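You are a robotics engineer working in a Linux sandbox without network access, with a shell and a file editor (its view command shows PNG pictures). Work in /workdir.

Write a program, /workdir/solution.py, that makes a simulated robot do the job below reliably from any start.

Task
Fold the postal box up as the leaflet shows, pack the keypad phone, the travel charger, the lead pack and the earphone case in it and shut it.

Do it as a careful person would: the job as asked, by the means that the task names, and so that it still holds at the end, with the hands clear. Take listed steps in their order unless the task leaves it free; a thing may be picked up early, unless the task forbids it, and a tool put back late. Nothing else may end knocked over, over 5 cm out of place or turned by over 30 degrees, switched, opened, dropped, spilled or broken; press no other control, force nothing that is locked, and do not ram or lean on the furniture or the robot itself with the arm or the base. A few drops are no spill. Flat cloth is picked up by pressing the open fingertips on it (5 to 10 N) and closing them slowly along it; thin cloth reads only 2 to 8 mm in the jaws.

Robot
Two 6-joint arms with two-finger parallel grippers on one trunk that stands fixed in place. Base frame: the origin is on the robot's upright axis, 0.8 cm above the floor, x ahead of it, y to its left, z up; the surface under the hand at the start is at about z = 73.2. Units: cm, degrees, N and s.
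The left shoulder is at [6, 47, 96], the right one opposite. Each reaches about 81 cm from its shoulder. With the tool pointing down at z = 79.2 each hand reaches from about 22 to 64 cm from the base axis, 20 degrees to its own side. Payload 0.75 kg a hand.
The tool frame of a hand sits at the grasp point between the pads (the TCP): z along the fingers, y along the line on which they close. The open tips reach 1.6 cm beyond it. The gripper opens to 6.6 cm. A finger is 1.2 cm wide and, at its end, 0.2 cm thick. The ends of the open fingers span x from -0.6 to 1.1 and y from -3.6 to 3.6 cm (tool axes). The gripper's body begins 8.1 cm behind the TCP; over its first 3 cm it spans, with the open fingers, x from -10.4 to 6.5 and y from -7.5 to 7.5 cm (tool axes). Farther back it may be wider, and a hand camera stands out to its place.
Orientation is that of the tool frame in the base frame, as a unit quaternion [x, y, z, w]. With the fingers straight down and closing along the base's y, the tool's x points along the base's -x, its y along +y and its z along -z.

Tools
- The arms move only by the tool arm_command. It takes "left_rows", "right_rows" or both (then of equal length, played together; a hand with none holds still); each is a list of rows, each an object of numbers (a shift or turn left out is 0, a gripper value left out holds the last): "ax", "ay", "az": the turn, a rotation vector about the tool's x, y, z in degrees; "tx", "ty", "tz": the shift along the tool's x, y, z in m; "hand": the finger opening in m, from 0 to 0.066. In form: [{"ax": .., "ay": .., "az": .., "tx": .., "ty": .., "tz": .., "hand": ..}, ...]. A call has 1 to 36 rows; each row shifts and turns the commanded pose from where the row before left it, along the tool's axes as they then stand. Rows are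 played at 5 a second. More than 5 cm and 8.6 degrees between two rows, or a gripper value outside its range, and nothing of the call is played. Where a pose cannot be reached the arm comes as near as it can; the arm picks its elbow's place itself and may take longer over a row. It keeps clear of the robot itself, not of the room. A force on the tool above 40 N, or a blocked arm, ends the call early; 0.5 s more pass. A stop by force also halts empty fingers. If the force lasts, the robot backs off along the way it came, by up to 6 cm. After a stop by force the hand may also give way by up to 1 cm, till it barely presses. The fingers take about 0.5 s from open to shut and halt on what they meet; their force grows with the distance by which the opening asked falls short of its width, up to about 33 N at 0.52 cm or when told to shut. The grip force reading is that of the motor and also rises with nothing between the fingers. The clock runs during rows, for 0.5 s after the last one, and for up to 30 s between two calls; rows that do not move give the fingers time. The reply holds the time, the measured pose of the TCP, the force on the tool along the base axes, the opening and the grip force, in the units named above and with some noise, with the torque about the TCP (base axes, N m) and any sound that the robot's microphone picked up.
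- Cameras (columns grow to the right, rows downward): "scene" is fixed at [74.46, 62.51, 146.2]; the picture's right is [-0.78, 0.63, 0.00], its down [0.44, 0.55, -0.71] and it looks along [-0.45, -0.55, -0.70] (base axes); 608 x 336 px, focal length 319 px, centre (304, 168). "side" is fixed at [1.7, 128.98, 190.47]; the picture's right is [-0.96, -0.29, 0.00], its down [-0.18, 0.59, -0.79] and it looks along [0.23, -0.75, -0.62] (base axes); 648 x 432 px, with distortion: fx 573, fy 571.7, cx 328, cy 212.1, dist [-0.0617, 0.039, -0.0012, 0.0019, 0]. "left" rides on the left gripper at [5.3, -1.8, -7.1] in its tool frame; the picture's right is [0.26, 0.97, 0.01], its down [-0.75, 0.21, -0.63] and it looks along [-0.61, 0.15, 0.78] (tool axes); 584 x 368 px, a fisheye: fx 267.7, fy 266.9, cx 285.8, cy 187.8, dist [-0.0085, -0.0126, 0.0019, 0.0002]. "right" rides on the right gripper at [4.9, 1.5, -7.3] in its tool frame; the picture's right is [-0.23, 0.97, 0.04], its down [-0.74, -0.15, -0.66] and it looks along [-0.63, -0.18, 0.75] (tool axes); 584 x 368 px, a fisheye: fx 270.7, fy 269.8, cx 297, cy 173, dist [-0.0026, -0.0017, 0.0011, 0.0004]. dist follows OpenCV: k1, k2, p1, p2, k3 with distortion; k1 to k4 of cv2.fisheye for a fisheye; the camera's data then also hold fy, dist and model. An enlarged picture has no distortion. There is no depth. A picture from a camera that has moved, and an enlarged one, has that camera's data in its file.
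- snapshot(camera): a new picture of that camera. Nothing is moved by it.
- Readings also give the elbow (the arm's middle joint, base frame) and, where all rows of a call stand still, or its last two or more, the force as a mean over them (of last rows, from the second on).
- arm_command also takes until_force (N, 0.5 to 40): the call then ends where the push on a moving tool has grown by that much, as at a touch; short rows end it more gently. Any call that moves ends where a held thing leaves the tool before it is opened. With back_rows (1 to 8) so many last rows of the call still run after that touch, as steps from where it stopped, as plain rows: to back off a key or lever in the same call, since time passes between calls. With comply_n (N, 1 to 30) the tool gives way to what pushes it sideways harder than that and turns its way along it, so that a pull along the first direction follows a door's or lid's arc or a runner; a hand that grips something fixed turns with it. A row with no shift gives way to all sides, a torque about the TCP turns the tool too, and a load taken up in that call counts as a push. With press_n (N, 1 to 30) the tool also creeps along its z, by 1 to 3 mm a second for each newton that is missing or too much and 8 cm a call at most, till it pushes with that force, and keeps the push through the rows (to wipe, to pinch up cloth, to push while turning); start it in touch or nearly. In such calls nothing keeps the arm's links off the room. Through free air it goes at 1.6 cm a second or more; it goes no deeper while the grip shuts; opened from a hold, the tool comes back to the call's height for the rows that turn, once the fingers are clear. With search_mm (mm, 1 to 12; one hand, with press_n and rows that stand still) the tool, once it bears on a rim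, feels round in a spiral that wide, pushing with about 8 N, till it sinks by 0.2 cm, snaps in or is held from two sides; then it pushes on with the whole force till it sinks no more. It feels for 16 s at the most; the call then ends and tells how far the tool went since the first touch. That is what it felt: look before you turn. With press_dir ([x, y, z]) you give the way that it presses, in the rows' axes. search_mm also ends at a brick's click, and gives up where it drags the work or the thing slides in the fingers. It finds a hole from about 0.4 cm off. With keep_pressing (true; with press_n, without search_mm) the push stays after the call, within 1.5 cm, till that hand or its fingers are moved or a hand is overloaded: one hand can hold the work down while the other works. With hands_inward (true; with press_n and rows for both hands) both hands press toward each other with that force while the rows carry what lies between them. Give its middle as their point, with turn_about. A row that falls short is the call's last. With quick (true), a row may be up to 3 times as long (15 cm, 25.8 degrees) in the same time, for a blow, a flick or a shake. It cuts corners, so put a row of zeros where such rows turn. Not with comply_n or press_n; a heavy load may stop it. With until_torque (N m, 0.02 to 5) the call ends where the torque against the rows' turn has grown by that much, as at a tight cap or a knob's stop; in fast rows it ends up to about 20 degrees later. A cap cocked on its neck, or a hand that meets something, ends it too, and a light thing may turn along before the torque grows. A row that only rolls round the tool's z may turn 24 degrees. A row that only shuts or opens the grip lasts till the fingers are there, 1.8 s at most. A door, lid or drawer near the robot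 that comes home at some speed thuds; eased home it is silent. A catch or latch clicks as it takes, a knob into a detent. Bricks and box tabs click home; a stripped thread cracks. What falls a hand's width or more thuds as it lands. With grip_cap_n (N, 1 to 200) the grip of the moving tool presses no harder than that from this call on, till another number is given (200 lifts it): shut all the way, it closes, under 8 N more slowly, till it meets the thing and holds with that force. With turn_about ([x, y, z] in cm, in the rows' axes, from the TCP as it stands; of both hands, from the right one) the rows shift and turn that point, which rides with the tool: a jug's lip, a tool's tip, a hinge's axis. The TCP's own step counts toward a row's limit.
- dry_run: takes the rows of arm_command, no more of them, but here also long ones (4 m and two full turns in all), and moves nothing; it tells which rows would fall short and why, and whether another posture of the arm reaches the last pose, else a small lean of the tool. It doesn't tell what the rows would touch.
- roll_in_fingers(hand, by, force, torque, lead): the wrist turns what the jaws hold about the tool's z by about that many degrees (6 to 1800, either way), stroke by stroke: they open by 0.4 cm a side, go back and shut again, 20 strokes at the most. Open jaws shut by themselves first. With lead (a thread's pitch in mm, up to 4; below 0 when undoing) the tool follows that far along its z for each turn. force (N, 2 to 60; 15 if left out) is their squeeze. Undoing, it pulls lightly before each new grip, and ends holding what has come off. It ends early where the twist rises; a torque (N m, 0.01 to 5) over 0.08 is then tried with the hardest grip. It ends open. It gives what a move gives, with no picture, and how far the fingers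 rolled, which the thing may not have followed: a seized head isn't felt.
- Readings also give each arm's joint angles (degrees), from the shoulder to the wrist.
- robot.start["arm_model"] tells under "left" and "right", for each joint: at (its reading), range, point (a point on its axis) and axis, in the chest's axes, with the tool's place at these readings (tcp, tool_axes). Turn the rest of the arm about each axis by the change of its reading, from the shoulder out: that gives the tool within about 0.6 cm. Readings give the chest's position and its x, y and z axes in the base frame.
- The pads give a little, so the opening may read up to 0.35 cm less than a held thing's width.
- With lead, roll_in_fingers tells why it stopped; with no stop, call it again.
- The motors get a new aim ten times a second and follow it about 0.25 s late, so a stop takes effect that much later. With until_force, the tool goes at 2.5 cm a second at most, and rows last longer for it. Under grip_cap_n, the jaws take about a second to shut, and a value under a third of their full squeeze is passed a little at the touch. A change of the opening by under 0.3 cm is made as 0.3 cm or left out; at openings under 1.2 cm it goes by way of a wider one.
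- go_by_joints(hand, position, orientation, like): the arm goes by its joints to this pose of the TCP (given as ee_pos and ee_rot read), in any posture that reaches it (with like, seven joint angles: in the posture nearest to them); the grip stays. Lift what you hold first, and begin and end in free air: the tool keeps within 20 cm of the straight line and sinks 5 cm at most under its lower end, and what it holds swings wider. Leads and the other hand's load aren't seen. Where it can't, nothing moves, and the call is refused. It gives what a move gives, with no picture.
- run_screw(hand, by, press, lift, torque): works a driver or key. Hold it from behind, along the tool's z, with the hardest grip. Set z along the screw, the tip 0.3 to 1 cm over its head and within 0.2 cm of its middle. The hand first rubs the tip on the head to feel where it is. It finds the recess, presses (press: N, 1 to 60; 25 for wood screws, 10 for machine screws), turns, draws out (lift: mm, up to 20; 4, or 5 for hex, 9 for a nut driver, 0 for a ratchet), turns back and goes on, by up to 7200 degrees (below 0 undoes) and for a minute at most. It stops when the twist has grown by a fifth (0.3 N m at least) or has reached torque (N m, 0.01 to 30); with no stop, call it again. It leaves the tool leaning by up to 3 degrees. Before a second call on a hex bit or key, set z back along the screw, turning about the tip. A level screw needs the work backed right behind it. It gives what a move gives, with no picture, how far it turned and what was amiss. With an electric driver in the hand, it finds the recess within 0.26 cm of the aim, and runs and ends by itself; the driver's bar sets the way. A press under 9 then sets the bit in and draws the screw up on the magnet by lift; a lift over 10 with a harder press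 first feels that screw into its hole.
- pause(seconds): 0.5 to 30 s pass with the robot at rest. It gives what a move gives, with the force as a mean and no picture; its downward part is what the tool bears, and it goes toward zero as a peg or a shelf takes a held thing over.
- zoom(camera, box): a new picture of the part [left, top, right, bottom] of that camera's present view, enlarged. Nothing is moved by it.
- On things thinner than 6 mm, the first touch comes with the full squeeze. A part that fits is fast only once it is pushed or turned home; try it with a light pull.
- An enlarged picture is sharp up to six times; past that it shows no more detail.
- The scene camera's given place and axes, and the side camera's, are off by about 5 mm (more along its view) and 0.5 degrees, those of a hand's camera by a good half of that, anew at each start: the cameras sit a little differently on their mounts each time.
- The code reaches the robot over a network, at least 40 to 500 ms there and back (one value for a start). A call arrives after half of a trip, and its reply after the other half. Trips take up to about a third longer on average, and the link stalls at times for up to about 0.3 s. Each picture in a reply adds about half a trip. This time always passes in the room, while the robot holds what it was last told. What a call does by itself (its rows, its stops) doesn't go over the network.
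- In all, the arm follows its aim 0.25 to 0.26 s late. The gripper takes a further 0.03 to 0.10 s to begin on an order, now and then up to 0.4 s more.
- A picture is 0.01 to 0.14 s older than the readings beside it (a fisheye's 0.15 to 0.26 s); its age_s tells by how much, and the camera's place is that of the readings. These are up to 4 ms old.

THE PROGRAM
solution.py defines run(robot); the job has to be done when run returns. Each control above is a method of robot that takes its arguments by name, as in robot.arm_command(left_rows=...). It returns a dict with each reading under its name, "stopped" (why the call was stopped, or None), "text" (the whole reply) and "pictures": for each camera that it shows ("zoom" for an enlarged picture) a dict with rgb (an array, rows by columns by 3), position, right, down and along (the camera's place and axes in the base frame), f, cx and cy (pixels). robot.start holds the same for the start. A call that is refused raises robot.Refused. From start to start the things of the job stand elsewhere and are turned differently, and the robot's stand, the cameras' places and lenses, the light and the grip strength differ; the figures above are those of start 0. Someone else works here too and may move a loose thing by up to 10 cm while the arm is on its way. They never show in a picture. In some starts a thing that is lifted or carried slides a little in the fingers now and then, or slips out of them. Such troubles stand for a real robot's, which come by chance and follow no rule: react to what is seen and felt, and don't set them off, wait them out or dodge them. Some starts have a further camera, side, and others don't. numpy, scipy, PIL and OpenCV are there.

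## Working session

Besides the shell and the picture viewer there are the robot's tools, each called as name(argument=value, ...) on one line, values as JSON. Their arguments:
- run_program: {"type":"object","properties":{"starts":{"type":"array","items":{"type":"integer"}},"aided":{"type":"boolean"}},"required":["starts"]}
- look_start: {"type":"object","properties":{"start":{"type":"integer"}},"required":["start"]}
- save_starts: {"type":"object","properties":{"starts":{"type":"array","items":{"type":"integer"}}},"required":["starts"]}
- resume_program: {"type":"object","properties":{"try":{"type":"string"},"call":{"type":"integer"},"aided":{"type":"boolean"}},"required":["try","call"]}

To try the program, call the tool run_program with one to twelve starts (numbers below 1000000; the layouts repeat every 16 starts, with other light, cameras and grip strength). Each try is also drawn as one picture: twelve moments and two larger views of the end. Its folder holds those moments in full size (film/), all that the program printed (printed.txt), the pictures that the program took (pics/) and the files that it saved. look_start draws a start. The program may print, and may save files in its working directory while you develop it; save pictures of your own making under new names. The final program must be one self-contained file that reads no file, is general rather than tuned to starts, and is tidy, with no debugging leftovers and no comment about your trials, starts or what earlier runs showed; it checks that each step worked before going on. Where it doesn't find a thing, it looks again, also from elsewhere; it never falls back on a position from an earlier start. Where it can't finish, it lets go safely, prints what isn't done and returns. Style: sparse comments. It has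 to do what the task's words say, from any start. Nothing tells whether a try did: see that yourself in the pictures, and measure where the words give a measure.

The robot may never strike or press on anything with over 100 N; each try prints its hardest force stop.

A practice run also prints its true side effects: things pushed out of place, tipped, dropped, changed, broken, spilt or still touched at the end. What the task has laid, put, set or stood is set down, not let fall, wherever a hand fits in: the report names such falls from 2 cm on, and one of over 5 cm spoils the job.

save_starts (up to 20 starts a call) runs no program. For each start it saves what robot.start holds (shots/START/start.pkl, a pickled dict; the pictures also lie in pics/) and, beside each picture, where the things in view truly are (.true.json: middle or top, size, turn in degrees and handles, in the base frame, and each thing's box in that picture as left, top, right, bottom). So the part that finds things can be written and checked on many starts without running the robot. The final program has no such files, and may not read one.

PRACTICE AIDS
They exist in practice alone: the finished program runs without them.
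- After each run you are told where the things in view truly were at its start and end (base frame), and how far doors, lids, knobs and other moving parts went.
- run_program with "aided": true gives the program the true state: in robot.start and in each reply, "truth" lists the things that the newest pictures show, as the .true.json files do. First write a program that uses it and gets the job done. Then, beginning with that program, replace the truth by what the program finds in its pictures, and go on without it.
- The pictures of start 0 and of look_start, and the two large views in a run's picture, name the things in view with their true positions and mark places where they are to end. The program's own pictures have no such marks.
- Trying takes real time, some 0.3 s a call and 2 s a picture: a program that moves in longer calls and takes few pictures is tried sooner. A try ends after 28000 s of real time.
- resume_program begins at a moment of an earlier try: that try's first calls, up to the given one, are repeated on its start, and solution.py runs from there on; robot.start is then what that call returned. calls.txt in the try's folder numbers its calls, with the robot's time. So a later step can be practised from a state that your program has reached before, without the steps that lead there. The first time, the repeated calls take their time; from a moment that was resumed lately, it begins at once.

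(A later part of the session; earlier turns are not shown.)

```bash
cd /workdir && ls && ls src old && wc -l src/* && cat mk.sh && cat src/a_base.py src/b_kin.py
```

```text
boxposes.json
geo.py
lg.py
mk.sh
mont.py
old
pics
runs
shots
solution.py
src
start0
old:
cal.py
cal2.py
cal3.py
cal4.py
cal5.py
calv.py
e1.py
e10.py
e11.py
e12.py
e13.py
e2.py
e3.py
e4.py
e5.py
e6.py
e7.py
e8.py
e9.py
g_moves_lever.py
i_fold_lever.py
kp.py
lib1.py
ortho.py
r.py
src1
t.py
x_m.py
x_m2.py

src:
a_base.py
b_kin.py
c_box.py
d_arm.py
e_rig.py
g_moves.py
h_plan.py
i_fold.py
x_cal.py
x_dev.py
x_job.py
x_world.py
  179 src/a_base.py
   53 src/b_kin.py
  107 src/c_box.py
  116 src/d_arm.py
  154 src/e_rig.py
  151 src/g_moves.py
   43 src/h_plan.py
  125 src/i_fold.py
    1 src/x_cal.py
   17 src/x_dev.py
   53 src/x_job.py
   12 src/x_world.py
 1011 total
cd /workdir; cat src/[a-w]_*.py src/x_{dev,world,cal,job}.py $@ > solution.py
from collections import namedtuple
from types import SimpleNamespace

import cv2
import numpy as np
from scipy.ndimage import map_coordinates
from scipy.optimize import least_squares
from scipy.spatial.transform import Rotation

X, Y, Z = np.eye(3)
SIDES = ('left', 'right')
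DOWN = np.diag([-1.0, 1, -1])


def vec(*parts):
    return np.stack(np.broadcast_arrays(*parts), -1).astype(float)


def norm(v):
    return np.linalg.norm(v, axis=-1)


def unit(v):
    return v / norm(v)[..., None]


def rot(axis, deg):
    x, y, z = axis
    K = np.array([[0, -z, y], [z, 0, -x], [-y, x, 0]], float)
    a = np.radians(deg)[..., None, None]
    return np.eye(3) + np.sin(a) * K + (1 - np.cos(a)) * (K @ K)


def rotvec(R):
    return Rotation.from_matrix(R).as_rotvec()


def pose(R=np.eye(3), p=(0, 0, 0)):
    T = np.zeros(np.broadcast_shapes(np.shape(R)[:-2], np.shape(p)[:-1]) + (4, 4))
    T[..., :3, :3], T[..., :3, 3], T[..., 3, 3] = R, p, 1
    return T


def shift(x=0, y=0, z=0):
    return pose(p=vec(x, y, z))


def turn(axis, deg):
    return pose(rot(axis, deg))


def twist(v):
    return pose(cv2.Rodrigues(np.array(v[3:6], float))[0], v[:3])


def inv(T):
    R = T[..., :3, :3].swapaxes(-1, -2)
    return pose(R, -(R @ T[..., :3, 3:])[..., 0])


def apply(T, pts):
    pts = np.asarray(pts, float)
    return pts @ T[..., :3, :3].swapaxes(-1, -2) + (T[..., None, :3, 3] if pts.ndim > 1 else T[..., :3, 3])


def blend(A, B, t):
    part = cv2.Rodrigues(t * rotvec(A[:3, :3].T @ B[:3, :3]))[0]
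    return pose(A[:3, :3] @ part, A[:3, 3] + t * (B[:3, 3] - A[:3, 3]))


def gap(A, B):
    return norm(B[:3, 3] - A[:3, 3]), np.degrees(norm(rotvec(A[:3, :3].T @ B[:3, :3])))


def heading(T):
    return np.degrees(np.arctan2(T[..., 1, 0], T[..., 0, 0]))


def wrap(deg, period=360):
    return (deg + period / 2) % period - period / 2


def sin(deg):
    return np.sin(np.radians(deg))


def cos(deg):
    return np.cos(np.radians(deg))


def short_of(value, least):
    return np.maximum(least - value, 0)


def block(xs, ys, zs):
    return np.array([(x, y, z) for x in xs for y in ys for z in zs], float)


def rectangle(x0, x1, y0, y1):
    return np.array([(x0, y0), (x1, y0), (x1, y1), (x0, y1)], float)


def prism(outline, low, high):
    """A convex solid as its bounding planes, from an anticlockwise outline."""
    along = np.roll(outline, -1, 0) - outline
    out = unit(vec(along[:, 1], -along[:, 0], 0))
    planes = [[*n, -n[:2] @ p] for n, p in zip(out, outline)] + [[0, 0, 1, -high], [0, 0, -1, low]]
    return np.array(planes + planes[-1:] * (10 - len(planes)))


def distance(solids, pts):
    if not len(solids):
        return np.full(pts.shape[:-1], 99.0)
    planes = np.asarray(solids, np.float32).swapaxes(0, 1)
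    flat = np.ones((4, pts[..., 0].size), np.float32)
    flat[:3] = pts.reshape(-1, 3).T
    return (planes.reshape(-1, 4) @ flat).reshape(10, len(solids), -1).max(0).min(0).reshape(pts.shape[:-1])


class Failed(Exception):
    pass


class View:
    """A picture with its camera's lens and pose."""

    def __init__(self, pic):
        self.rgb = np.ascontiguousarray(pic['rgb'])
        self.h, self.w = self.rgb.shape[:2]
        axes = np.array([pic['right'], pic['down'], pic['along']], float).T
        self.T = pose(Rotation.from_matrix(axes).as_matrix(), pic['position'])
        self.f = np.array([pic['f'], pic.get('fy', pic['f'])], float)
        self.c = np.array([pic['cx'], pic['cy']], float) - 0.5
        self.model = pic.get('model')
        self.dist = np.array(pic.get('dist', np.zeros(5)), float)

    def pixels(self, pts, T=None):
        q = apply(inv(self.T if T is None else T), pts)
        k = self.dist
        if self.model == 'fisheye':
            r = np.hypot(q[..., 0], q[..., 1]) + 1e-9
            a = np.minimum(np.arctan2(r, q[..., 2]), 1.6)
            s = a * a
            m = q[..., :2] * (a * (1 + s * (k[0] + s * (k[1] + s * (k[2] + s * k[3])))) / r)[..., None]
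        else:
            m = q[..., :2] / np.maximum(q[..., 2:], 1e-3)
            x, y = np.clip(m[..., 0], -1.2, 1.2), np.clip(m[..., 1], -1.2, 1.2)
            s = x * x + y * y
            m = m * (1 + s * (k[0] + s * (k[1] + s * k[4])))[..., None] + np.stack(
                [2 * k[2] * x * y + k[3] * (s + 2 * x * x), k[2] * (s + 2 * y * y) + 2 * k[3] * x * y], -1)
        return m * self.f + self.c

    def rays(self, px, T=None):
        m = (np.asarray(px, float) - self.c) / self.f
        k = self.dist
        if self.model == 'fisheye':
            r = np.linalg.norm(m, axis=-1) + 1e-9
            a = r.copy()
            for _ in range(8):
                s = np.minimum(a * a, 2.5)
                a = r / (1 + s * (k[0] + s * (k[1] + s * (k[2] + s * k[3]))))
            d = np.concatenate([m * (np.sin(a) / r)[..., None], np.cos(a)[..., None]], -1)
        else:
            m = cv2.undistortPoints(m.reshape(-1, 1, 2), np.eye(3), k).reshape(m.shape)
            d = np.concatenate([m, np.ones_like(m[..., :1])], -1)
            d /= np.linalg.norm(d, axis=-1, keepdims=True)
        return d @ (self.T if T is None else T)[:3, :3].T

    def on_plane(self, px, z):
        d = self.rays(px)
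        return self.T[:3, 3] + d * ((z - self.T[2, 3]) / d[..., 2:])

    def inside(self, px, margin=2):
        return ((px >= margin) & (px <= np.array([self.w, self.h]) - 1 - margin)).all(-1)

    def sample(self, pts, image=None):
        px = self.pixels(pts).astype(np.float32)
        return cv2.remap(self.rgb if image is None else image, px[..., 0], px[..., 1], cv2.INTER_LINEAR)


class Kinematics:
    """Six joints with a spherical wrist, built from the robot's own model."""

    def __init__(self, start, side):
        m = start['arm_model'][side]
        used = [i for i, r in enumerate(m['range']) if r[1] > r[0]]
        chest = pose(np.array(start['chest axes'], float).T, start['chest position'])
        self.used = used
        self.limits = np.array(m['range'], float)[used]
        self.axis = np.array([unit(chest[:3, :3] @ m['axis'][i]) for i in used])
        self.point = apply(chest, np.array(m['point'])[used])
        self.tool = chest @ pose(Rotation.from_matrix(np.array(m['tool_axes']).T).as_matrix(), m['tcp'])
        self.tool, self.axis, self.point = self.chain(-np.array(m['at'])[used])
        self.shoulder = self.point[1]
        self.wrist = apply(inv(self.tool), self.point[4])

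    def chain(self, q):
        R, t = np.eye(3), np.zeros(np.shape(q)[:-1] + (3,))
        axes, points = [], []
        for i, (a, p) in enumerate(zip(self.axis, self.point)):
            points.append(R @ p + t)
            R = R @ rot(a, q[..., i])
            axes.append(R @ a)
            t = points[-1] - R @ p
        return pose(R, t) @ self.tool, np.stack(axes, -2), np.stack(points, -2)

    def forward(self, q):
        return self.chain(q)[0]

    def jacobian(self, q):
        T, axes, points = self.chain(q)
        return np.vstack([np.cross(axes, T[:3, 3] - points).T, axes.T])

    def inverse(self, T):
        """Joint angles for poses; beyond reach the elbow's angle turns negative."""
        d = apply(T, self.wrist) - self.shoulder
        upper, fore = self.point[2] - self.point[1], self.point[4] - self.point[2]
        a, b, c = norm(upper), norm(fore), norm(d)
        rise = np.arcsin(d[..., 2] / c)
        over = np.maximum(c - a - b, 0) / a
        up = rise + np.arccos(np.clip((a * a + c * c - b * b) / (2 * a * c), -1, 1)) - over
        down = rise - np.arccos(np.clip((b * b + c * c - a * a) / (2 * b * c), -1, 1)) + over
        q = np.zeros(np.shape(c) + (6,))
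        q[..., 0] = np.degrees(np.arctan2(d[..., 1], d[..., 0])) * np.sign(self.axis[0, 2])
        q[..., 1] = np.degrees(np.arctan2(upper[2], upper[0]) - up)
        q[..., 2] = np.degrees(np.arctan2(fore[2], fore[0]) - down) - q[..., 1]
        frame = self.tool[:3, :3].T @ np.array([np.cross(self.axis[4], self.axis[3]), self.axis[4], self.axis[3]]).T
        W = frame.T @ (inv(self.forward(q)) @ T)[..., :3, :3] @ frame
        sign = np.sign(self.axis[5] @ self.axis[3])
        q[..., 3:] = np.degrees(vec(np.arctan2(W[..., 1, 2], W[..., 0, 2]), np.arccos(np.clip(W[..., 2, 2], -1, 1)),
                                    sign * np.arctan2(W[..., 2, 1], -W[..., 2, 0])))
        return q
```

```bash
cd /workdir && cat src/c_box.py src/d_arm.py src/e_rig.py
```

```text
# The blank's die cut, flat: x across it, y from the front wall to the lid, z up from the card's middle.
HALF = 0.14
SIDE_X, WALL_Y, EAR_Y, RIM_Y, INNER_Y, WING_X, FLAP_Y = 11.14, 8.67, 8.32, 13.55, 14.25, 10.69, 29.86


def mirrored(points):
    return points + [(-x, y) for x, y in points[::-1]]


def die_cut():
    """Panels by name: parent, a point of the crease, the way the panel extends from it, outline."""
    cut = {
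        'base': (None, (0, 0), Y, mirrored([(SIDE_X, -WALL_Y), (SIDE_X, WALL_Y)])),
        'front': ('base', (0, -WALL_Y), -Y, mirrored([(11.3, -RIM_Y), (11.3, -WALL_Y)])),
        'rim': ('front', (0, -RIM_Y), -Y, mirrored([(10.9, -INNER_Y), (10.9, -RIM_Y)])),
        'inner': ('rim', (0, -INNER_Y), -Y, mirrored([(10.57, -18.77), (10.9, -INNER_Y)])),
        'back': ('base', (0, WALL_Y), Y, mirrored([(SIDE_X, WALL_Y), (SIDE_X, RIM_Y)])),
        'lid': ('back', (0, RIM_Y), Y, mirrored([(WING_X, RIM_Y), (WING_X, FLAP_Y)])),
        'flap': ('lid', (0, FLAP_Y), Y, mirrored([(10.28, FLAP_Y), (9.04, 34.06)])),
    }
    for s, tag in ((1, '+'), (-1, '-')):
        half = {
            'side': ('base', (s * SIDE_X, 0), s * X,
                     [(SIDE_X, -EAR_Y), (16.05, -EAR_Y), (16.05, EAR_Y), (SIDE_X, EAR_Y)]),
            'front ear': ('side' + tag, (0, -EAR_Y), -Y,
                          [(11.48, -14.16), (14.86, -14.16), (15.88, -12.14), (15.88, -EAR_Y), (11.48, -EAR_Y)]),
            'back ear': ('side' + tag, (0, EAR_Y), Y,
                         [(11.48, EAR_Y), (15.88, EAR_Y), (15.88, 12.14), (14.86, 14.14), (11.48, 14.14)]),
            'wing': ('lid', (s * WING_X, 0), s * X,
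                     [(WING_X, 14.3), (11.5, 14.6), (12.4, 15.1), (13.2, 15.95), (14.1, 17.4), (14.82, 18.86),
                      (14.82, 27.77), (WING_X, 29.33)]),
            'tab': ('inner', (0, -18.77), -Y, [(4.62, -19.06), (7.72, -19.06), (7.88, -18.77), (4.46, -18.77)]),
        }
        for name, (parent, crease, way, outline) in half.items():
            cut[name + tag] = (parent, crease, way, [(s * x, y) for x, y in outline][::s])
    return {name: (parent, np.array([*crease, 0.0]), way, np.array(outline))
            for name, (parent, crease, way, outline) in cut.items()}


PANELS = die_cut()
SLOTS = [np.array([(x - 1.82, -8.07), (x - 1.82, -7.64), (x + 1.82, -7.64), (x + 1.82, -8.07)]) for x in (-6.17, 6.17)]


def panel_poses(angles):
    poses = {None: np.eye(4)}
    for name, (parent, crease, way, _) in PANELS.items():
        R = rot((way[1], -way[0], 0), angles.get(name, 0.0))
        poses[name] = poses[parent] @ pose(R, crease - R @ crease)
    return poses


def outside_by(outline, pts):
    """How far points lie outside a convex anticlockwise outline (below zero: inside)."""
    along = np.roll(outline, -1, 0) - outline
    out = np.c_[along[:, 1], -along[:, 0]] / np.linalg.norm(along, axis=1)[:, None]
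    return (pts[..., :2] @ out.T - (out * outline).sum(1)).max(-1)


def edge_samples(step=0.5):
    """Points on the panels' edges: panel, place, direction, whether it is a cut edge."""
    rows = []
    for name, outline in [(n, p[3]) for n, p in PANELS.items()] + [(None, slot) for slot in SLOTS]:
        for a, b in zip(outline, np.roll(outline, -1, 0)):
            way = unit([*(b - a), 0])
            n = int(round(np.linalg.norm(b - a) / step))
            for t in (np.arange(n) + 0.5) / max(n, 1):
                p = np.array([*(a + t * (b - a)), 0])
                beyond = p + np.outer([0.05, 0.45], np.cross(way, Z))
                covered = np.min([outside_by(v[3], beyond) for v in PANELS.values()], 0) < 0
                if name is None or not covered.any():
                    rows.append((name or 'base', p, way, 'slot' if name is None else 'cut'))
                else:
                    rows.append((name, p, way, 'crease' if covered[0] else 'slit'))
    return tuple(np.array(column) for column in zip(*rows))


EDGES = edge_samples()
SLABS = {name: prism(panel[3], -HALF, HALF) for name, panel in PANELS.items() if not name.startswith('tab')}
LENGTH = {name: float(((outline - crease[:2]) @ way[:2]).max()) for name, (_, crease, way, outline) in PANELS.items()}
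WIDTH = {name: float(np.ptp(outline @ np.cross(way, Z)[:2])) for name, (_, _, way, outline) in PANELS.items()}


class Box:
    """Where the box lies and how far each crease is folded."""

    def __init__(self, place):
        self.place = place
        self.angles = dict.fromkeys(PANELS, 0.0)

    def panels(self, bent=None):
        return panel_poses({**self.angles, **(bent or {})})

    def crease(self, name, bent=None):
        """A crease's frame: x along it from its middle, y where the flat panel points, z to its inside."""
        parent, point, way, outline = PANELS[name]
        along = np.cross(way, Z)
        span = (outline - point[:2]) @ along[:2]
        return self.panels(bent)[parent] @ pose(np.array([along, way, Z]).T, point + along * (span.max() + span.min()) / 2)

    def solids(self, bent=None, lift=np.eye(4)):
        poses = self.panels(bent)
        return [slab @ inv(lift @ poses[name]) for name, slab in SLABS.items()]

    def corners(self, bent=None):
        poses = self.panels(bent)
        return np.vstack([apply(poses[name], vec(*PANELS[name][3].T, 0)) for name in SLABS])


TIP_Z, WIDE = 1.65, 6.6
FINGER_CUTS = np.array([(TIP_Z, -0.22, 0.78, 0.0, 0.17), (-3.0, -2.0, 1.85, 0.48, 2.25), (-4.8, -2.7, 2.8, 0.66, 2.7),
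                        (-7.2, -2.0, 2.0, 0.75, 2.75)])


def finger_points():
    rows = []
    for z in (TIP_Z, 0.9, 0.1, -0.9, -1.9, -3.0, -4.0, -4.8, -6.0, -7.2):
        x0, x1, y0, y1 = (np.interp(-z, -FINGER_CUTS[:, 0], column) for column in FINGER_CUTS.T[1:])
        rows.append(block((x0, x1), (y0, y1), [z]))
    return np.vstack(rows)


FINGER = finger_points()
HOUSINGS = [block((-1.85, 1.85), np.linspace(-7.5, 7.5, 7), (-7.2, -10)),
            block((-11, -8, -5, -2), (-2.7, 0, 2.7), (-9.5, -14)),
            block((3.5, 6.5), (-3.3, 0, 3.3), (-7, -9.5)),
            block((-3.5, 3.5), (-3.5, 3.5), (-11, -14, -17, -20, -23))]
HAND_BALLS = np.array([(0, y, -8.6, 2.3) for y in (-6, -3, 0, 3, 6)] + [(-8.3, 0, -11.8, 3.7), (-4, 0, -11.8, 3.5),
                      (4.7, 0, -8.3, 3.0), (0, 0, -12, 4.2), (0, 0, -16, 4.2)])
FINGER_BALLS = np.array([(0.3, 0.3, 0.9, 0.9), (0.1, 0.9, -1.3, 1.6), (0, 1.6, -4.5, 2.6)])


def fingers(opening):
    one = FINGER + (0, opening / 2, 0)
    return [one, one * (1, -1, 1)]


def wrench(force, lever=np.zeros(3), torque=np.zeros(3)):
    return np.r_[force, np.cross(lever, force) + torque]


class Arm:
    """One arm: maps between its readings and the true tool pose, and makes up for its soft joints."""

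    FRICTION = np.array([0.25, 0.58, 0.3, 0.15, 0.08, 0.33])
    STIFFNESS = np.array([43, 265, 227, 10, 37, 10.4]) * 100
    EASY = np.array([(-40, 115), (-45, 62), (34, 150), (-120, 120), (16, 112), (-163, 163)], float)

    def __init__(self, start, side):
        self.side, self.sign = side, 1 if side == 'left' else -1
        self.kin = Kinematics(start, side)
        self.errors = np.zeros(18)
        self.read(start)
        self.camera = inv(self.reading) @ View(start['pictures'][side]).T
        self.asked = self.opening
        self.engaged = False
        self.restart()

    def read(self, reply):
        self.reading = pose(Rotation.from_quat(reply[self.side + '_ee_rot']).as_matrix(), reply[self.side + '_ee_pos'])
        self.q = self.kin.inverse(self.reading)
        self.opening = reply[self.side + '_grip_width']
        self.grip = reply[self.side + '_finger_force']
        self.force = np.array(reply.get(self.side + '_mean force', reply[self.side + '_force']))

    def restart(self):
        self.command, self.aim = self.reading, self.q
        self.push = self.way = self.strain = self.bias = np.zeros(6)

    def mount(self, errors=None):
        errors = self.errors if errors is None else errors
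        return pose(p=self.kin.shoulder) @ twist(errors[:6]) @ pose(p=-self.kin.shoulder)

    def true_pose(self, q, errors=None):
        errors = self.errors if errors is None else errors
        return self.mount(errors) @ self.kin.forward(q + errors[6:12])

    def camera_pose(self, q, errors=None):
        errors = self.errors if errors is None else errors
        return self.true_pose(q, errors) @ self.camera @ twist(errors[12:])

    def joints(self, T):
        return self.kin.inverse(inv(self.mount()) @ T) - self.errors[6:12]

    @property
    def pose(self):
        return self.true_pose(self.q)

    @property
    def goal(self):
        return self.true_pose(self.aim)

    def awkward(self, q):
        return 0.15 * (short_of(q, self.EASY[:, 0]) + short_of(self.EASY[:, 1], q)).sum(-1)

    def balls(self, q, opening):
        T, _, joints = self.kin.chain(q + self.errors[6:12])
        one = FINGER_BALLS + (0, opening / 2, 0, 0)
        hand = np.vstack([one, one * (1, -1, 1, 1), HAND_BALLS])
        t = np.linspace(0, 1, 7)[:, None]
        links = [joints[..., a:a + 1, :] * (1 - t) + joints[..., b:b + 1, :] * t for a, b in ((4, 2), (2, 1))]
        centres = np.concatenate([apply(T, hand[:, :3])] + links, -2)
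        return apply(self.mount(), centres), np.r_[hand[:, 3], [4.0] * 7, [5.5] * 7]

    def give(self, q, push):
        return np.degrees(self.kin.jacobian(q).T @ push / self.STIFFNESS)

    def rows(self, q, push, opening):
        strain = self.give(q, push)
        self.way = np.clip(self.way + (q - self.aim) / 0.08 + (strain - self.strain) / 0.4, -1, 1)
        T = self.kin.forward(q + strain + self.way * self.FRICTION + self.bias)
        far, wide = gap(self.command, T)
        count, start, rows = int(max(far / 4.6, wide / 8.2)) + 1, self.command, []
        for i in range(count):
            end = blend(start, T, (i + 1) / count)
            step, self.command = inv(self.command) @ end, end
            values = [*step[:3, 3] / 100, *np.degrees(rotvec(step[:3, :3]))]
            rows.append(dict(zip(('tx', 'ty', 'tz', 'ax', 'ay', 'az'), map(float, values))))
        self.command, self.aim, self.push, self.strain = T, q, push, strain
        if opening is not None:
            self.asked = min(max(float(opening), 0.0), WIDE)
            rows[-1]['hand'] = round(self.asked / 100, 5)
        return rows


PLATFORM = prism(rectangle(-40, 17, -90, 90), 77.5, 83.3)


class Rig:
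    """Both arms, what stands around them, and the moves that they can make."""

    def __init__(self, robot):
        self.robot = robot
        self.arms = [Arm(robot.start, side) for side in SIDES]
        self.reply = robot.start
        self.random = np.random.default_rng(1)
        self.box = None
        self.table = 76.0
        self.top = rectangle(30, 60, -50, 50)
        self.fixtures = []
        self.items = {}
        self.heard = ''

    def other(self, arm):
        return self.arms[1 - self.arms.index(arm)]

    def send(self, tracks, rest=0, **options):
        """Plays each arm's list of (joints, push, opening)."""
        rows = {arm.side + '_rows': [row for step in track for row in arm.rows(*step)] for arm, track in tracks.items()}
        count = max(map(len, rows.values())) + rest
        for i in range(0, count, 36):
            self.reply = self.robot.arm_command(
                **{key: (value + [{'tx': 0.0}] * count)[i:min(i + 36, count)] for key, value in rows.items()}, **options)
            lines = self.reply['text'].split('\n')
            self.heard += ''.join(line for line in lines if 'click' in line)
            for arm in self.arms:
                arm.read(self.reply)
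            trouble = self.reply['stopped'] or ''.join(line for line in lines if 'short by' in line)
            if trouble:
                for arm in self.arms if self.reply['stopped'] else tracks:
                    arm.restart()
                raise Failed('a move ended early: ' + trouble)

    def track(self, arm, poses, push=None, opening=None, step=1.5, angle=5.0):
        """Straight pieces through the poses; push and opening are one value or one for each pose."""
        poses = np.reshape(poses, (-1, 4, 4))
        pushes = np.broadcast_to(arm.push if push is None else push, (len(poses), 6))
        openings = np.broadcast_to(opening, len(poses))
        here, load, track = arm.goal, arm.push, []
        for there, new, width in zip(poses, pushes, openings):
            far, wide = gap(here, there)
            count = int(max(far / step, wide / angle, np.abs(arm.give(arm.aim, new - load)).max() / 1.5)) + 1
            for t in np.arange(1, count + 1) / count:
                track.append((arm.joints(blend(here, there, t)), load + t * (new - load), width))
            here, load = there, new
        return track

    def move(self, arm, poses, push=None, opening=None, step=1.5, angle=5.0, **options):
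        self.send({arm: self.track(arm, poses, push, opening, step, angle)}, **options)

    def jaws(self, arm, opening, rest=1, **options):
        self.send({arm: [(arm.aim, arm.push, opening)]}, rest, **options)

    def settle(self, arm, within=0.12, tries=2):
        for _ in range(tries):
            far, wide = gap(arm.pose, arm.goal)
            if far < within and wide < 4 * within:
                break
            arm.bias = arm.bias + 0.8 * np.clip(arm.aim - arm.q, -1.5, 1.5)
            self.send({arm: [(arm.aim, arm.push, None)]})

    def things(self, but=None):
        return [item.solid for item in self.items.values() if item is not but]

    def hand_cost(self, arm, T, opening, panels, frame=np.eye(4), room=-0.15, but=None):
        """How far a hand's pose is from easy reach and free room; the fingers may come within room."""
        q = arm.joints(T)
        shape = np.vstack(fingers(opening) + HOUSINGS)
        margin = np.clip(room + 0.2 * (-0.5 - shape[:, 2]), room, max(room, 1.0))
        pts = apply(T, shape)
        low = pts[..., 2].reshape(-1, len(shape)).min(0) < self.table + 13
        cost = arm.awkward(q) + short_of(pts[..., 2] - self.table, margin).max(-1)
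        cost += short_of(distance([PLATFORM], pts[..., low, :]), 1.8).max(-1, initial=0)
        cost += short_of(distance(self.things(but), pts[..., low, :]), 0.6).max(-1, initial=0)
        cost += short_of(distance(self.fixtures, pts), 1.8).max(-1)
        cost += 2 * short_of(distance(panels, apply(inv(frame) @ T, shape)), margin).max(-1)
        return cost, q

    @staticmethod
    def crowding(first, second):
        apart = norm(first[0][..., :, None, :] - second[0][..., None, :, :]) - first[1][:, None] - second[1]
        return short_of(apart, 2.0).max((-1, -2))

    def search(self, cost_of, ranges, rounds=22, size=48):
        """The cheapest values by differential evolution; a range is (low, liked, high) or a pair of choices."""
        low, liked, high = (np.array([r[i] for r in ranges.values()], float) for i in (0, -2, -1))
        free = np.array([len(r) == 3 for r in ranges.values()])
        draw = self.random

        def rated(batch):
            batch = np.where(free, np.clip(batch, low, high), np.where(abs(batch - low) < abs(batch - high), low, high))
            fault = cost_of(SimpleNamespace(**dict(zip(ranges, batch.T))))
            return np.c_[fault + 0.5 * (free * ((batch - liked) / (high - low)) ** 2).sum(1), fault, batch]

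        anywhere = draw.uniform(low, high, (4 * size, len(low)))
        kept = rated(np.where(free, liked + (anywhere - liked) * draw.uniform(0.2, 1, (4 * size, 1)), anywhere))
        kept = kept[np.argsort(kept[:, 0])[:size]]
        for _ in range(rounds):
            own = kept[:, 2:]
            good, first, second = (own[draw.integers(0, count, size)] for count in (size // 6, size, size))
            mixed = own + draw.uniform(0.4, 0.9, (size, 1)) * (good - own + first - second)
            tried = rated(np.where(draw.random(own.shape) < 0.8, mixed, own))
            kept = np.where(tried[:, :1] < kept[:, :1], tried, kept)
            kept = kept[np.argsort(kept[:, 0])]
        return SimpleNamespace(**dict(zip(ranges, kept[0, 2:])), fault=kept[0, 1], score=kept[0, 0])

    def route_cost(self, arm, corners, opening, but):
        t = np.linspace(0, 1, 13)[1:, None]
        q = np.concatenate([a[..., None, :] * (1 - t) + b[..., None, :] * t for a, b in zip(corners, corners[1:])], -2)
        panels = self.box.solids(None, self.box.place) if self.box else []
        other = self.other(arm)
        cost = self.hand_cost(arm, arm.true_pose(q), opening, panels, room=1.5, but=but)[0] - arm.awkward(q)
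        cost = cost + self.crowding(arm.balls(q, opening), other.balls(other.aim, other.opening))
        return cost.sum(-1)

    def route(self, arm, goal, opening, but):
        fault = self.route_cost(arm, [arm.aim, goal], opening, but)
        if fault < 0.05:
            return [goal], 0
        T = arm.true_pose(arm.aim + self.random.uniform(0, 1, (40, 1)) * (goal - arm.aim))
        via = arm.joints(pose(p=self.random.uniform((-10, -12, 0), (8, 12, 18), (40, 3))) @ T)
        faults = self.route_cost(arm, np.broadcast_arrays(arm.aim, via, goal), opening, but) + 100 * arm.awkward(via)
        best = np.argmin(faults + 0.002 * (norm(via - arm.aim) + norm(via - goal)))
        return ([via[best], goal], faults[best]) if faults[best] < fault else ([goal], fault)

    def travel(self, arm, T, opening=None, but=None, pace=1.0):
        """Goes through free air to a pose."""
        goal, width = arm.joints(T), arm.opening if opening is None else opening
        corners, fault = self.route(arm, goal, width, but)
        other = self.other(arm)
        if fault > 0.05 and not other.engaged and gap(other.goal, self.home(other))[0] > 2 and gap(T, self.home(arm))[0] > 2:
            self.park(other)
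            corners, fault = self.route(arm, goal, width, but)
        track = []
        for a, b in zip([arm.aim] + corners, corners):
            poses = arm.kin.forward(np.linspace(a, b, 9))
            far, wide = np.max([gap(A, B) for A, B in zip(poses, poses[1:])], 0) * 8
            count = int(max(far / 4.0, wide / 7.5, np.abs(b - a).max() / 10) / pace) + 2
            steps = np.minimum(np.minimum(np.arange(count), np.arange(count)[::-1]) + 1, 2)
            track += [(a + (b - a) * t, np.zeros(6), opening) for t in np.cumsum(steps) / steps.sum()]
        self.send({arm: track})

    def home(self, arm):
        return pose(rot(Z, -30 * arm.sign) @ DOWN, (32, 36 * arm.sign, 95))

    def park(self, arm):
        self.travel(arm, self.home(arm))
```

```bash
cd /workdir && cat src/g_moves.py src/h_plan.py src/i_fold.py
```

```text
# One moment of a move, in the box's frame: the working hand, the creases as bent then, the push that it takes.
Stage = namedtuple('Stage', 'pose opening bent push point lift', defaults=(None, np.zeros(3), None, np.eye(4)))
CREASE_STIFFNESS = 0.03
SPIN = (0, 180)


def hand(frame, pitch, spin=0):
    """The tool with its fingertips about a frame's origin, closing along its y and tilted about that line."""
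    return frame @ shift(z=0.5 * abs(sin(pitch))) @ turn(Y, pitch) @ pose(DOWN) @ turn(Z, spin) @ shift(-0.28, 0, -TIP_Z)


def set_after(bend):
    return 0.6 * max(bend - 15, 0)


def bend_for(set_angle):
    return 15 + set_angle / 0.6


def spring(box, name, angle):
    return CREASE_STIFFNESS * WIDTH[name] * max(angle - max(box.angles[name], set_after(angle)), 0)


def on_panel(box, name, bent, p):
    """The tool with a panel's edge between its jaws."""
    angle = {**box.angles, **bent}[name]
    return hand(box.crease(name, bent) @ turn(X, angle - 90) @ shift(p.along, 0, LENGTH[name] - 2.6), p.pitch, p.spin)


class Press:
    """Shut fingers that hold a flat panel on the table."""

    def __init__(self, xs, ys, force=26):
        self.ranges = dict(hold_x=xs, hold_y=ys, hold_turn=(-270, 0, 270), hold_lean=(-35, 0, 35), hold_pitch=(-40, 0, 40))
        self.force = force

    @staticmethod
    def pose(p):
        return hand(shift(p.hold_x, p.hold_y, HALF) @ turn(Z, p.hold_turn) @ turn(X, p.hold_lean), p.hold_pitch)


class Lift:
    """A fingertip pushes on a flat panel's cut edge and takes it up far enough for the crease to give."""

    def __init__(self, box, name, hold, length=None, top=29, thrust=7):
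        self.box, self.name, self.hold, self.top, self.thrust = box, name, hold, top, thrust
        self.length = length or LENGTH[name]
        self.ranges = dict(along=(-3.2, 0, 3.2), pitch=(-35, 0, 35), lean=(-20, -15, -9), spin=SPIN)

    def stage(self, p, angle, thrust, lift, depth=0, lean=None):
        """The outer finger with the edge on its face, depth from its tip; past the face's slope the tip pushes."""
        crease, lean = self.box.crease(self.name), p.lean if lean is None else lean
        slope = np.maximum(angle, 84 + lean)
        tip = apply(turn(X, angle), (0, self.length, -HALF)) + vec(p.along, -depth * cos(slope), -depth * sin(slope))
        return Stage(hand(crease @ pose(p=tip) @ turn(X, lean) @ shift(y=-WIDE / 2), p.pitch, p.spin), WIDE,
                     {self.name: angle}, crease[:3, :3] @ rot(X, angle) @ (0, -thrust, lift), apply(crease, tip))

    def stages(self, p):
        return [self.stage(p, angle, 0, 0) for angle in (0, self.top)]


class Sweep(Lift):
    """The same finger then carries the panel round its crease, beyond the angle at which it is to stay."""

    def __init__(self, box, name, hold, to):
        super().__init__(box, name, hold)
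        self.to = to
        self.ranges['last_lean'] = (-25, -8, -2)

    def swung(self, p, angle):
        rest = self.box.angles[self.name]
        depth = np.interp(angle, (rest + 25, rest + 55), (min(self.length * sin(rest), 1.5), 1.5))
        lift = spring(self.box, self.name, angle) / (self.length - np.interp(angle, (60, 80), (0, depth)))
        lean = p.lean + (p.last_lean - p.lean) * min(angle / 110, 1)
        return self.stage(p, angle, np.interp(angle, (25, 60), (4, 0)), lift, depth, lean)

    def stages(self, p):
        return [self.swung(p, angle) for angle in np.linspace(self.box.angles[self.name], self.to, 4)]


class Tuck:
    """A finger from above leads an ear round the end of its standing wall, and the jaws press it to that wall."""

    PATH = [(4.4, 3.4), (1.4, 3.9), (-0.9, 2.4), (-1.3, -0.4), (-0.4, -3.0), (-0.1, -3.6)]
    ranges = dict(pitch=(-35, 0, 35), spin=SPIN)
    release = 5.0

    def __init__(self, box, name, hold):
        self.box, self.name, self.hold = box, name, hold

    def stages(self, p):
        wall, _, way, outline = PANELS[self.name]
        out = np.sign(outline[0, 0])
        corner = apply(self.box.panels()[wall], (out * (SIDE_X + 3.6), way[1] * EAR_Y, 0))
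        stages = []
        for (beside, beyond), angle in zip(self.PATH, (0, 35, 75, 115, 150, 178)):
            frame = pose(p=corner + (out * beside, way[1] * beyond, 0))
            push = -vec(out * cos(angle), way[1] * sin(angle), 0) * spring(self.box, self.name, angle) / 3.5
            stages.append(Stage(hand(frame, p.pitch, p.spin) @ shift(z=1.1), 5.0, {self.name: angle}, push * (angle < 170)))
        return stages

    stroke = stages


class Roll(Lift):
    """The fingers raise the front wall and turn the inner wall over it, one on either side."""

    release = 3.0

    def __init__(self, box, hold):
        super().__init__(box, 'front', hold, INNER_Y + LENGTH['inner'] - WALL_Y, 38, 4.5)

    def stages(self, p):
        return super().stages(p) + self.stroke(p)[::2]

    def stroke(self, p):
        crease = self.box.crease('front')

        def stage(tip, lean, opening, front, curl, push):
            frame = crease @ shift(p.along, *tip) @ turn(X, lean) @ shift(y=opening / 2)
            return Stage(hand(frame, p.pitch, p.spin), opening, {'front': front, 'rim': curl / 2, 'inner': curl / 2},
                         crease[:3, :3] @ (0, *push))

        rest = self.box.angles['front']
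        stages = [stage((12.0, 0.9), -35, 1.2, rest, 0, (0, 0)), stage((8.6, 1.2), -40, 1.2, 28, 0, (-0.5, 0.5)),
                  stage((5.2, 5.0), -52, 1.2, 46, 20, (-2, 1.5)), stage((1.4, 7.0), -58, 4.0, 72, 28, (-3.5, 0)),
                  stage((-2.0, 6.9), -58, 4.0, 90, 45, (-4.5, -2.5))]
        for curl, lean in ((70, -44), (95, -29), (120, -13), (145, 0), (165, 4), (180, 4)):
            tip = apply(inv(crease) @ self.box.panels({'front': 90, 'rim': curl / 2, 'inner': curl / 2})['inner'],
                        (0, -INNER_Y - 2.6, -HALF))[1:]
            down = spring(self.box, 'inner', curl / 2) / 2.9 * sin(curl)
            stages.append(stage(tip, lean, (HALF - tip[0]) / cos(lean), 90, curl, (-4.5, -down)))
        return stages


class Carry:
    """The box slides to a new place, held by a standing panel."""

    hold = None

    def __init__(self, box, handle, target, raised=None):
        self.box, self.handle, self.lift, self.raised = box, handle, inv(box.place) @ target, raised or {}
        span = max(WIDTH[handle] / 2 - 3.5, 0.3)
        self.ranges = dict(along=(-span, 0, span), pitch=(-45, 0, 45), spin=SPIN)

    def stages(self, p):
        grip = on_panel(self.box, self.handle, self.raised, p)
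        lifts = [blend(np.eye(4), self.lift, t) for t in np.linspace(0, 1, 4)]
        return [Stage(lift @ grip, 2.5, self.raised, lift=lift) for lift in lifts]


class Planner(Rig):
    """Chooses the hands' stances for a move, and the place where the box has to lie for it."""

    def move_cost(self, move, worker, p, place):
        holder, cost, last = self.other(worker), 0, None
        for stage in move.stages(p):
            panels = self.box.solids(stage.bent, stage.lift)
            more, q = self.hand_cost(worker, place @ stage.pose, stage.opening, panels, place)
            balls = worker.balls(q, stage.opening)
            more += short_of(distance(panels, apply(inv(place), balls[0][..., -14:, :])), 5.5).max(-1)
            more += short_of(distance(self.fixtures + [PLATFORM], apply(place @ stage.lift, self.box.corners(stage.bent))), 1.0).max(-1)
            if move.hold:
                held, held_q = self.hand_cost(holder, place @ move.hold.pose(p), 0, panels, place)
                more += held + 0.5 * self.crowding(balls, holder.balls(held_q, 0))
            cost, last = np.maximum(cost, more) + 0.1 * more + (0 if last is None else 0.1 * short_of(100, np.abs(q - last).max(-1))), q
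        return cost

    def place_cost(self, place):
        feet = apply(place, block((-SIDE_X, SIDE_X), (-RIM_Y, FLAP_Y), [0]))
        return short_of(-outside_by(self.top, feet), 2.0).max(-1)

    def stance(self, move):
        options = []
        for arm in self.arms:
            best = self.search(lambda p: self.move_cost(move, arm, p, self.box.place),
                               {**move.ranges, **(move.hold.ranges if move.hold else {})})
            best.arm = arm
            options.append(best)
        return min(options, key=lambda best: best.score)

    def place_for(self, move):
        here = self.box.place

        def place(p):
            return shift(p.dx, p.dy) @ here @ shift(y=8) @ turn(Z, p.yaw) @ shift(y=-8)

        ranges = dict(dx=(-20, 0, 20), dy=(-35, 0, 35), yaw=(-70, 0, 70), **move.ranges, **(move.hold.ranges if move.hold else {}))
        options = [self.search(lambda p: self.move_cost(move, arm, p, place(p)) + self.place_cost(place(p)), ranges, 30)
                   for arm in self.arms]
        best = min(options, key=lambda best: best.score)
        return place(best), best


FREE = np.zeros(6)


class Folder(Planner):
    """Carries out the moves on the box."""

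    def hover(self, arm, T, opening):
        self.travel(arm, self.box.place @ T @ shift(z=-7), opening)

    def descend(self, arm, T, short=1.2):
        self.move(arm, self.box.place @ T @ shift(z=-short))
        self.settle(arm)
        self.move(arm, self.box.place @ T, step=short / 3)
        arm.engaged = True

    def withdraw(self, arm, opening=None):
        if not arm.engaged:
            return
        if arm.push.any():
            self.move(arm, arm.goal, FREE)
        if opening is not None:
            self.jaws(arm, opening, grip_cap_n=200)
        self.move(arm, arm.goal @ shift(z=[-1.5, -7]), step=1.6)
        arm.engaged, arm.bias = False, FREE

    def press(self, move, p):
        arm, T = self.other(p.arm), move.hold.pose(p)
        self.hover(arm, T, 0)
        self.descend(arm, T)
        self.move(arm, arm.goal, wrench(-move.hold.force * Z, TIP_Z * arm.goal[:3, 2]))
        return arm

    def play(self, arm, stages, jaws=True, **options):
        poses = self.box.place @ [stage.pose for stage in stages]
        pushes = [wrench(self.box.place[:3, :3] @ stage.push,
                         TIP_Z * T[:3, 2] if stage.point is None else apply(self.box.place, stage.point) - T[:3, 3])
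                  for stage, T in zip(stages, poses)]
        self.move(arm, poses, pushes, [stage.opening for stage in stages] if jaws else None, **{'step': 0.7, **options})
        self.note(arm, stages[-1])

    def miss(self, arm):
        return (arm.pose[:3, 3] - arm.goal[:3, 3]) @ self.box.place[:3, :3]

    def prepare(self, move):
        p = self.stance(move)
        if p.fault > 0.3:
            self.carry(self.place_for(move)[0])
            p = self.stance(move)
        return p

    def lift(self, move, p):
        arm, away = p.arm, self.box.crease(move.name)[:3, 1]
        for _ in range(3):
            flat = move.stage(p, 0, 0, -4)
            outside = flat._replace(pose=pose(p=0.7 * away) @ flat.pose)
            self.descend(arm, shift(z=0.6) @ outside.pose)
            self.play(arm, [outside, move.stage(p, 0, move.thrust, -4), move.stage(p, 0, move.thrust, -1)], step=0.35)
            self.box.place = self.box.place @ pose(p=np.clip(self.miss(arm) @ away + 0.1, -0.8, 0.8) * away)
            stages = [move.stage(p, angle, move.thrust, min(angle, 5) * 4.2 / move.length, lean=p.lean + angle / 4)
                      for angle in np.linspace(0, move.top, 16)]
            self.play(arm, stages)
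            if self.miss(arm) @ away > -0.9:
                self.play(arm, [stages[8], move.stage(p, set_after(move.top), 0, 0)], step=0.4)
                self.box.angles[move.name] = set_after(move.top) + 2
                return
            self.move(arm, arm.goal, FREE)
        raise Failed(f'the {move.name} does not come up')

    def sweep(self, name, to, hold):
        move = Sweep(self.box, name, hold, to)
        p = self.prepare(move)
        arm, holder, away = p.arm, self.press(move, p), pose(p=0.7 * self.box.crease(name)[:3, 1])
        self.hover(arm, away @ move.stages(p)[0].pose, WIDE)
        self.look()
        if self.box.angles[name] < 8:
            self.lift(move, p)
        start = self.box.angles[name]
        self.descend(arm, away @ move.swung(p, start).pose)
        angles = np.r_[start, np.linspace(start, to, int((to - start) / 6) + 2)]
        for piece in np.array_split(angles, len(angles) // 5 + 1):
            self.play(arm, [move.swung(p, angle) for angle in piece])
        self.box.angles[name] = set_after(to)
        self.play(arm, [move.swung(p, angle) for angle in np.linspace(to, set_after(to) - 12, 5)[1:]], step=1.5)
        self.withdraw(arm)
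        self.withdraw(holder)
        self.look()

    def take(self, arm, T):
        self.hover(arm, T, 4.0)
        self.look()
        self.descend(arm, T, 3.5)
        self.jaws(arm, 0)

    def stroke(self, move):
        p = self.prepare(move)
        holder = self.press(move, p)
        self.hover(p.arm, move.stages(p)[0].pose, move.stages(p)[0].opening)
        self.look()
        if isinstance(move, Lift) and self.box.angles[move.name] < 8:
            self.lift(move, p)
            self.move(p.arm, pose(p=4 * (self.box.place @ self.box.crease(move.name))[:3, 1] + 2 * Z) @ p.arm.goal)
            self.move(p.arm, self.box.place @ move.stroke(p)[0].pose @ shift(z=-4))
            self.jaws(p.arm, 1.2)
            self.look()
        stages = move.stroke(p)
        self.descend(p.arm, stages[0].pose)
        for stage in stages[1:]:
            self.play(p.arm, [stage])
        self.jaws(p.arm, 0, rest=2)
        self.note(p.arm, stages[-1])
        self.withdraw(p.arm, move.release)
        self.withdraw(holder)
        self.look()

    def carry(self, target):
        handles = [name for name in ('side+', 'side-', 'front', 'wing+', 'wing-') if self.box.angles[name] > 70]
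        moves = [Carry(self.box, name, target) for name in handles]
        move, p = min(((move, self.stance(move)) for move in moves), key=lambda pair: pair[1].score)
        stages = move.stages(p)
        self.take(p.arm, stages[0].pose)
        self.play(p.arm, stages, False, step=1.2, angle=3)
        self.withdraw(p.arm, 4.0)
        self.look()
```

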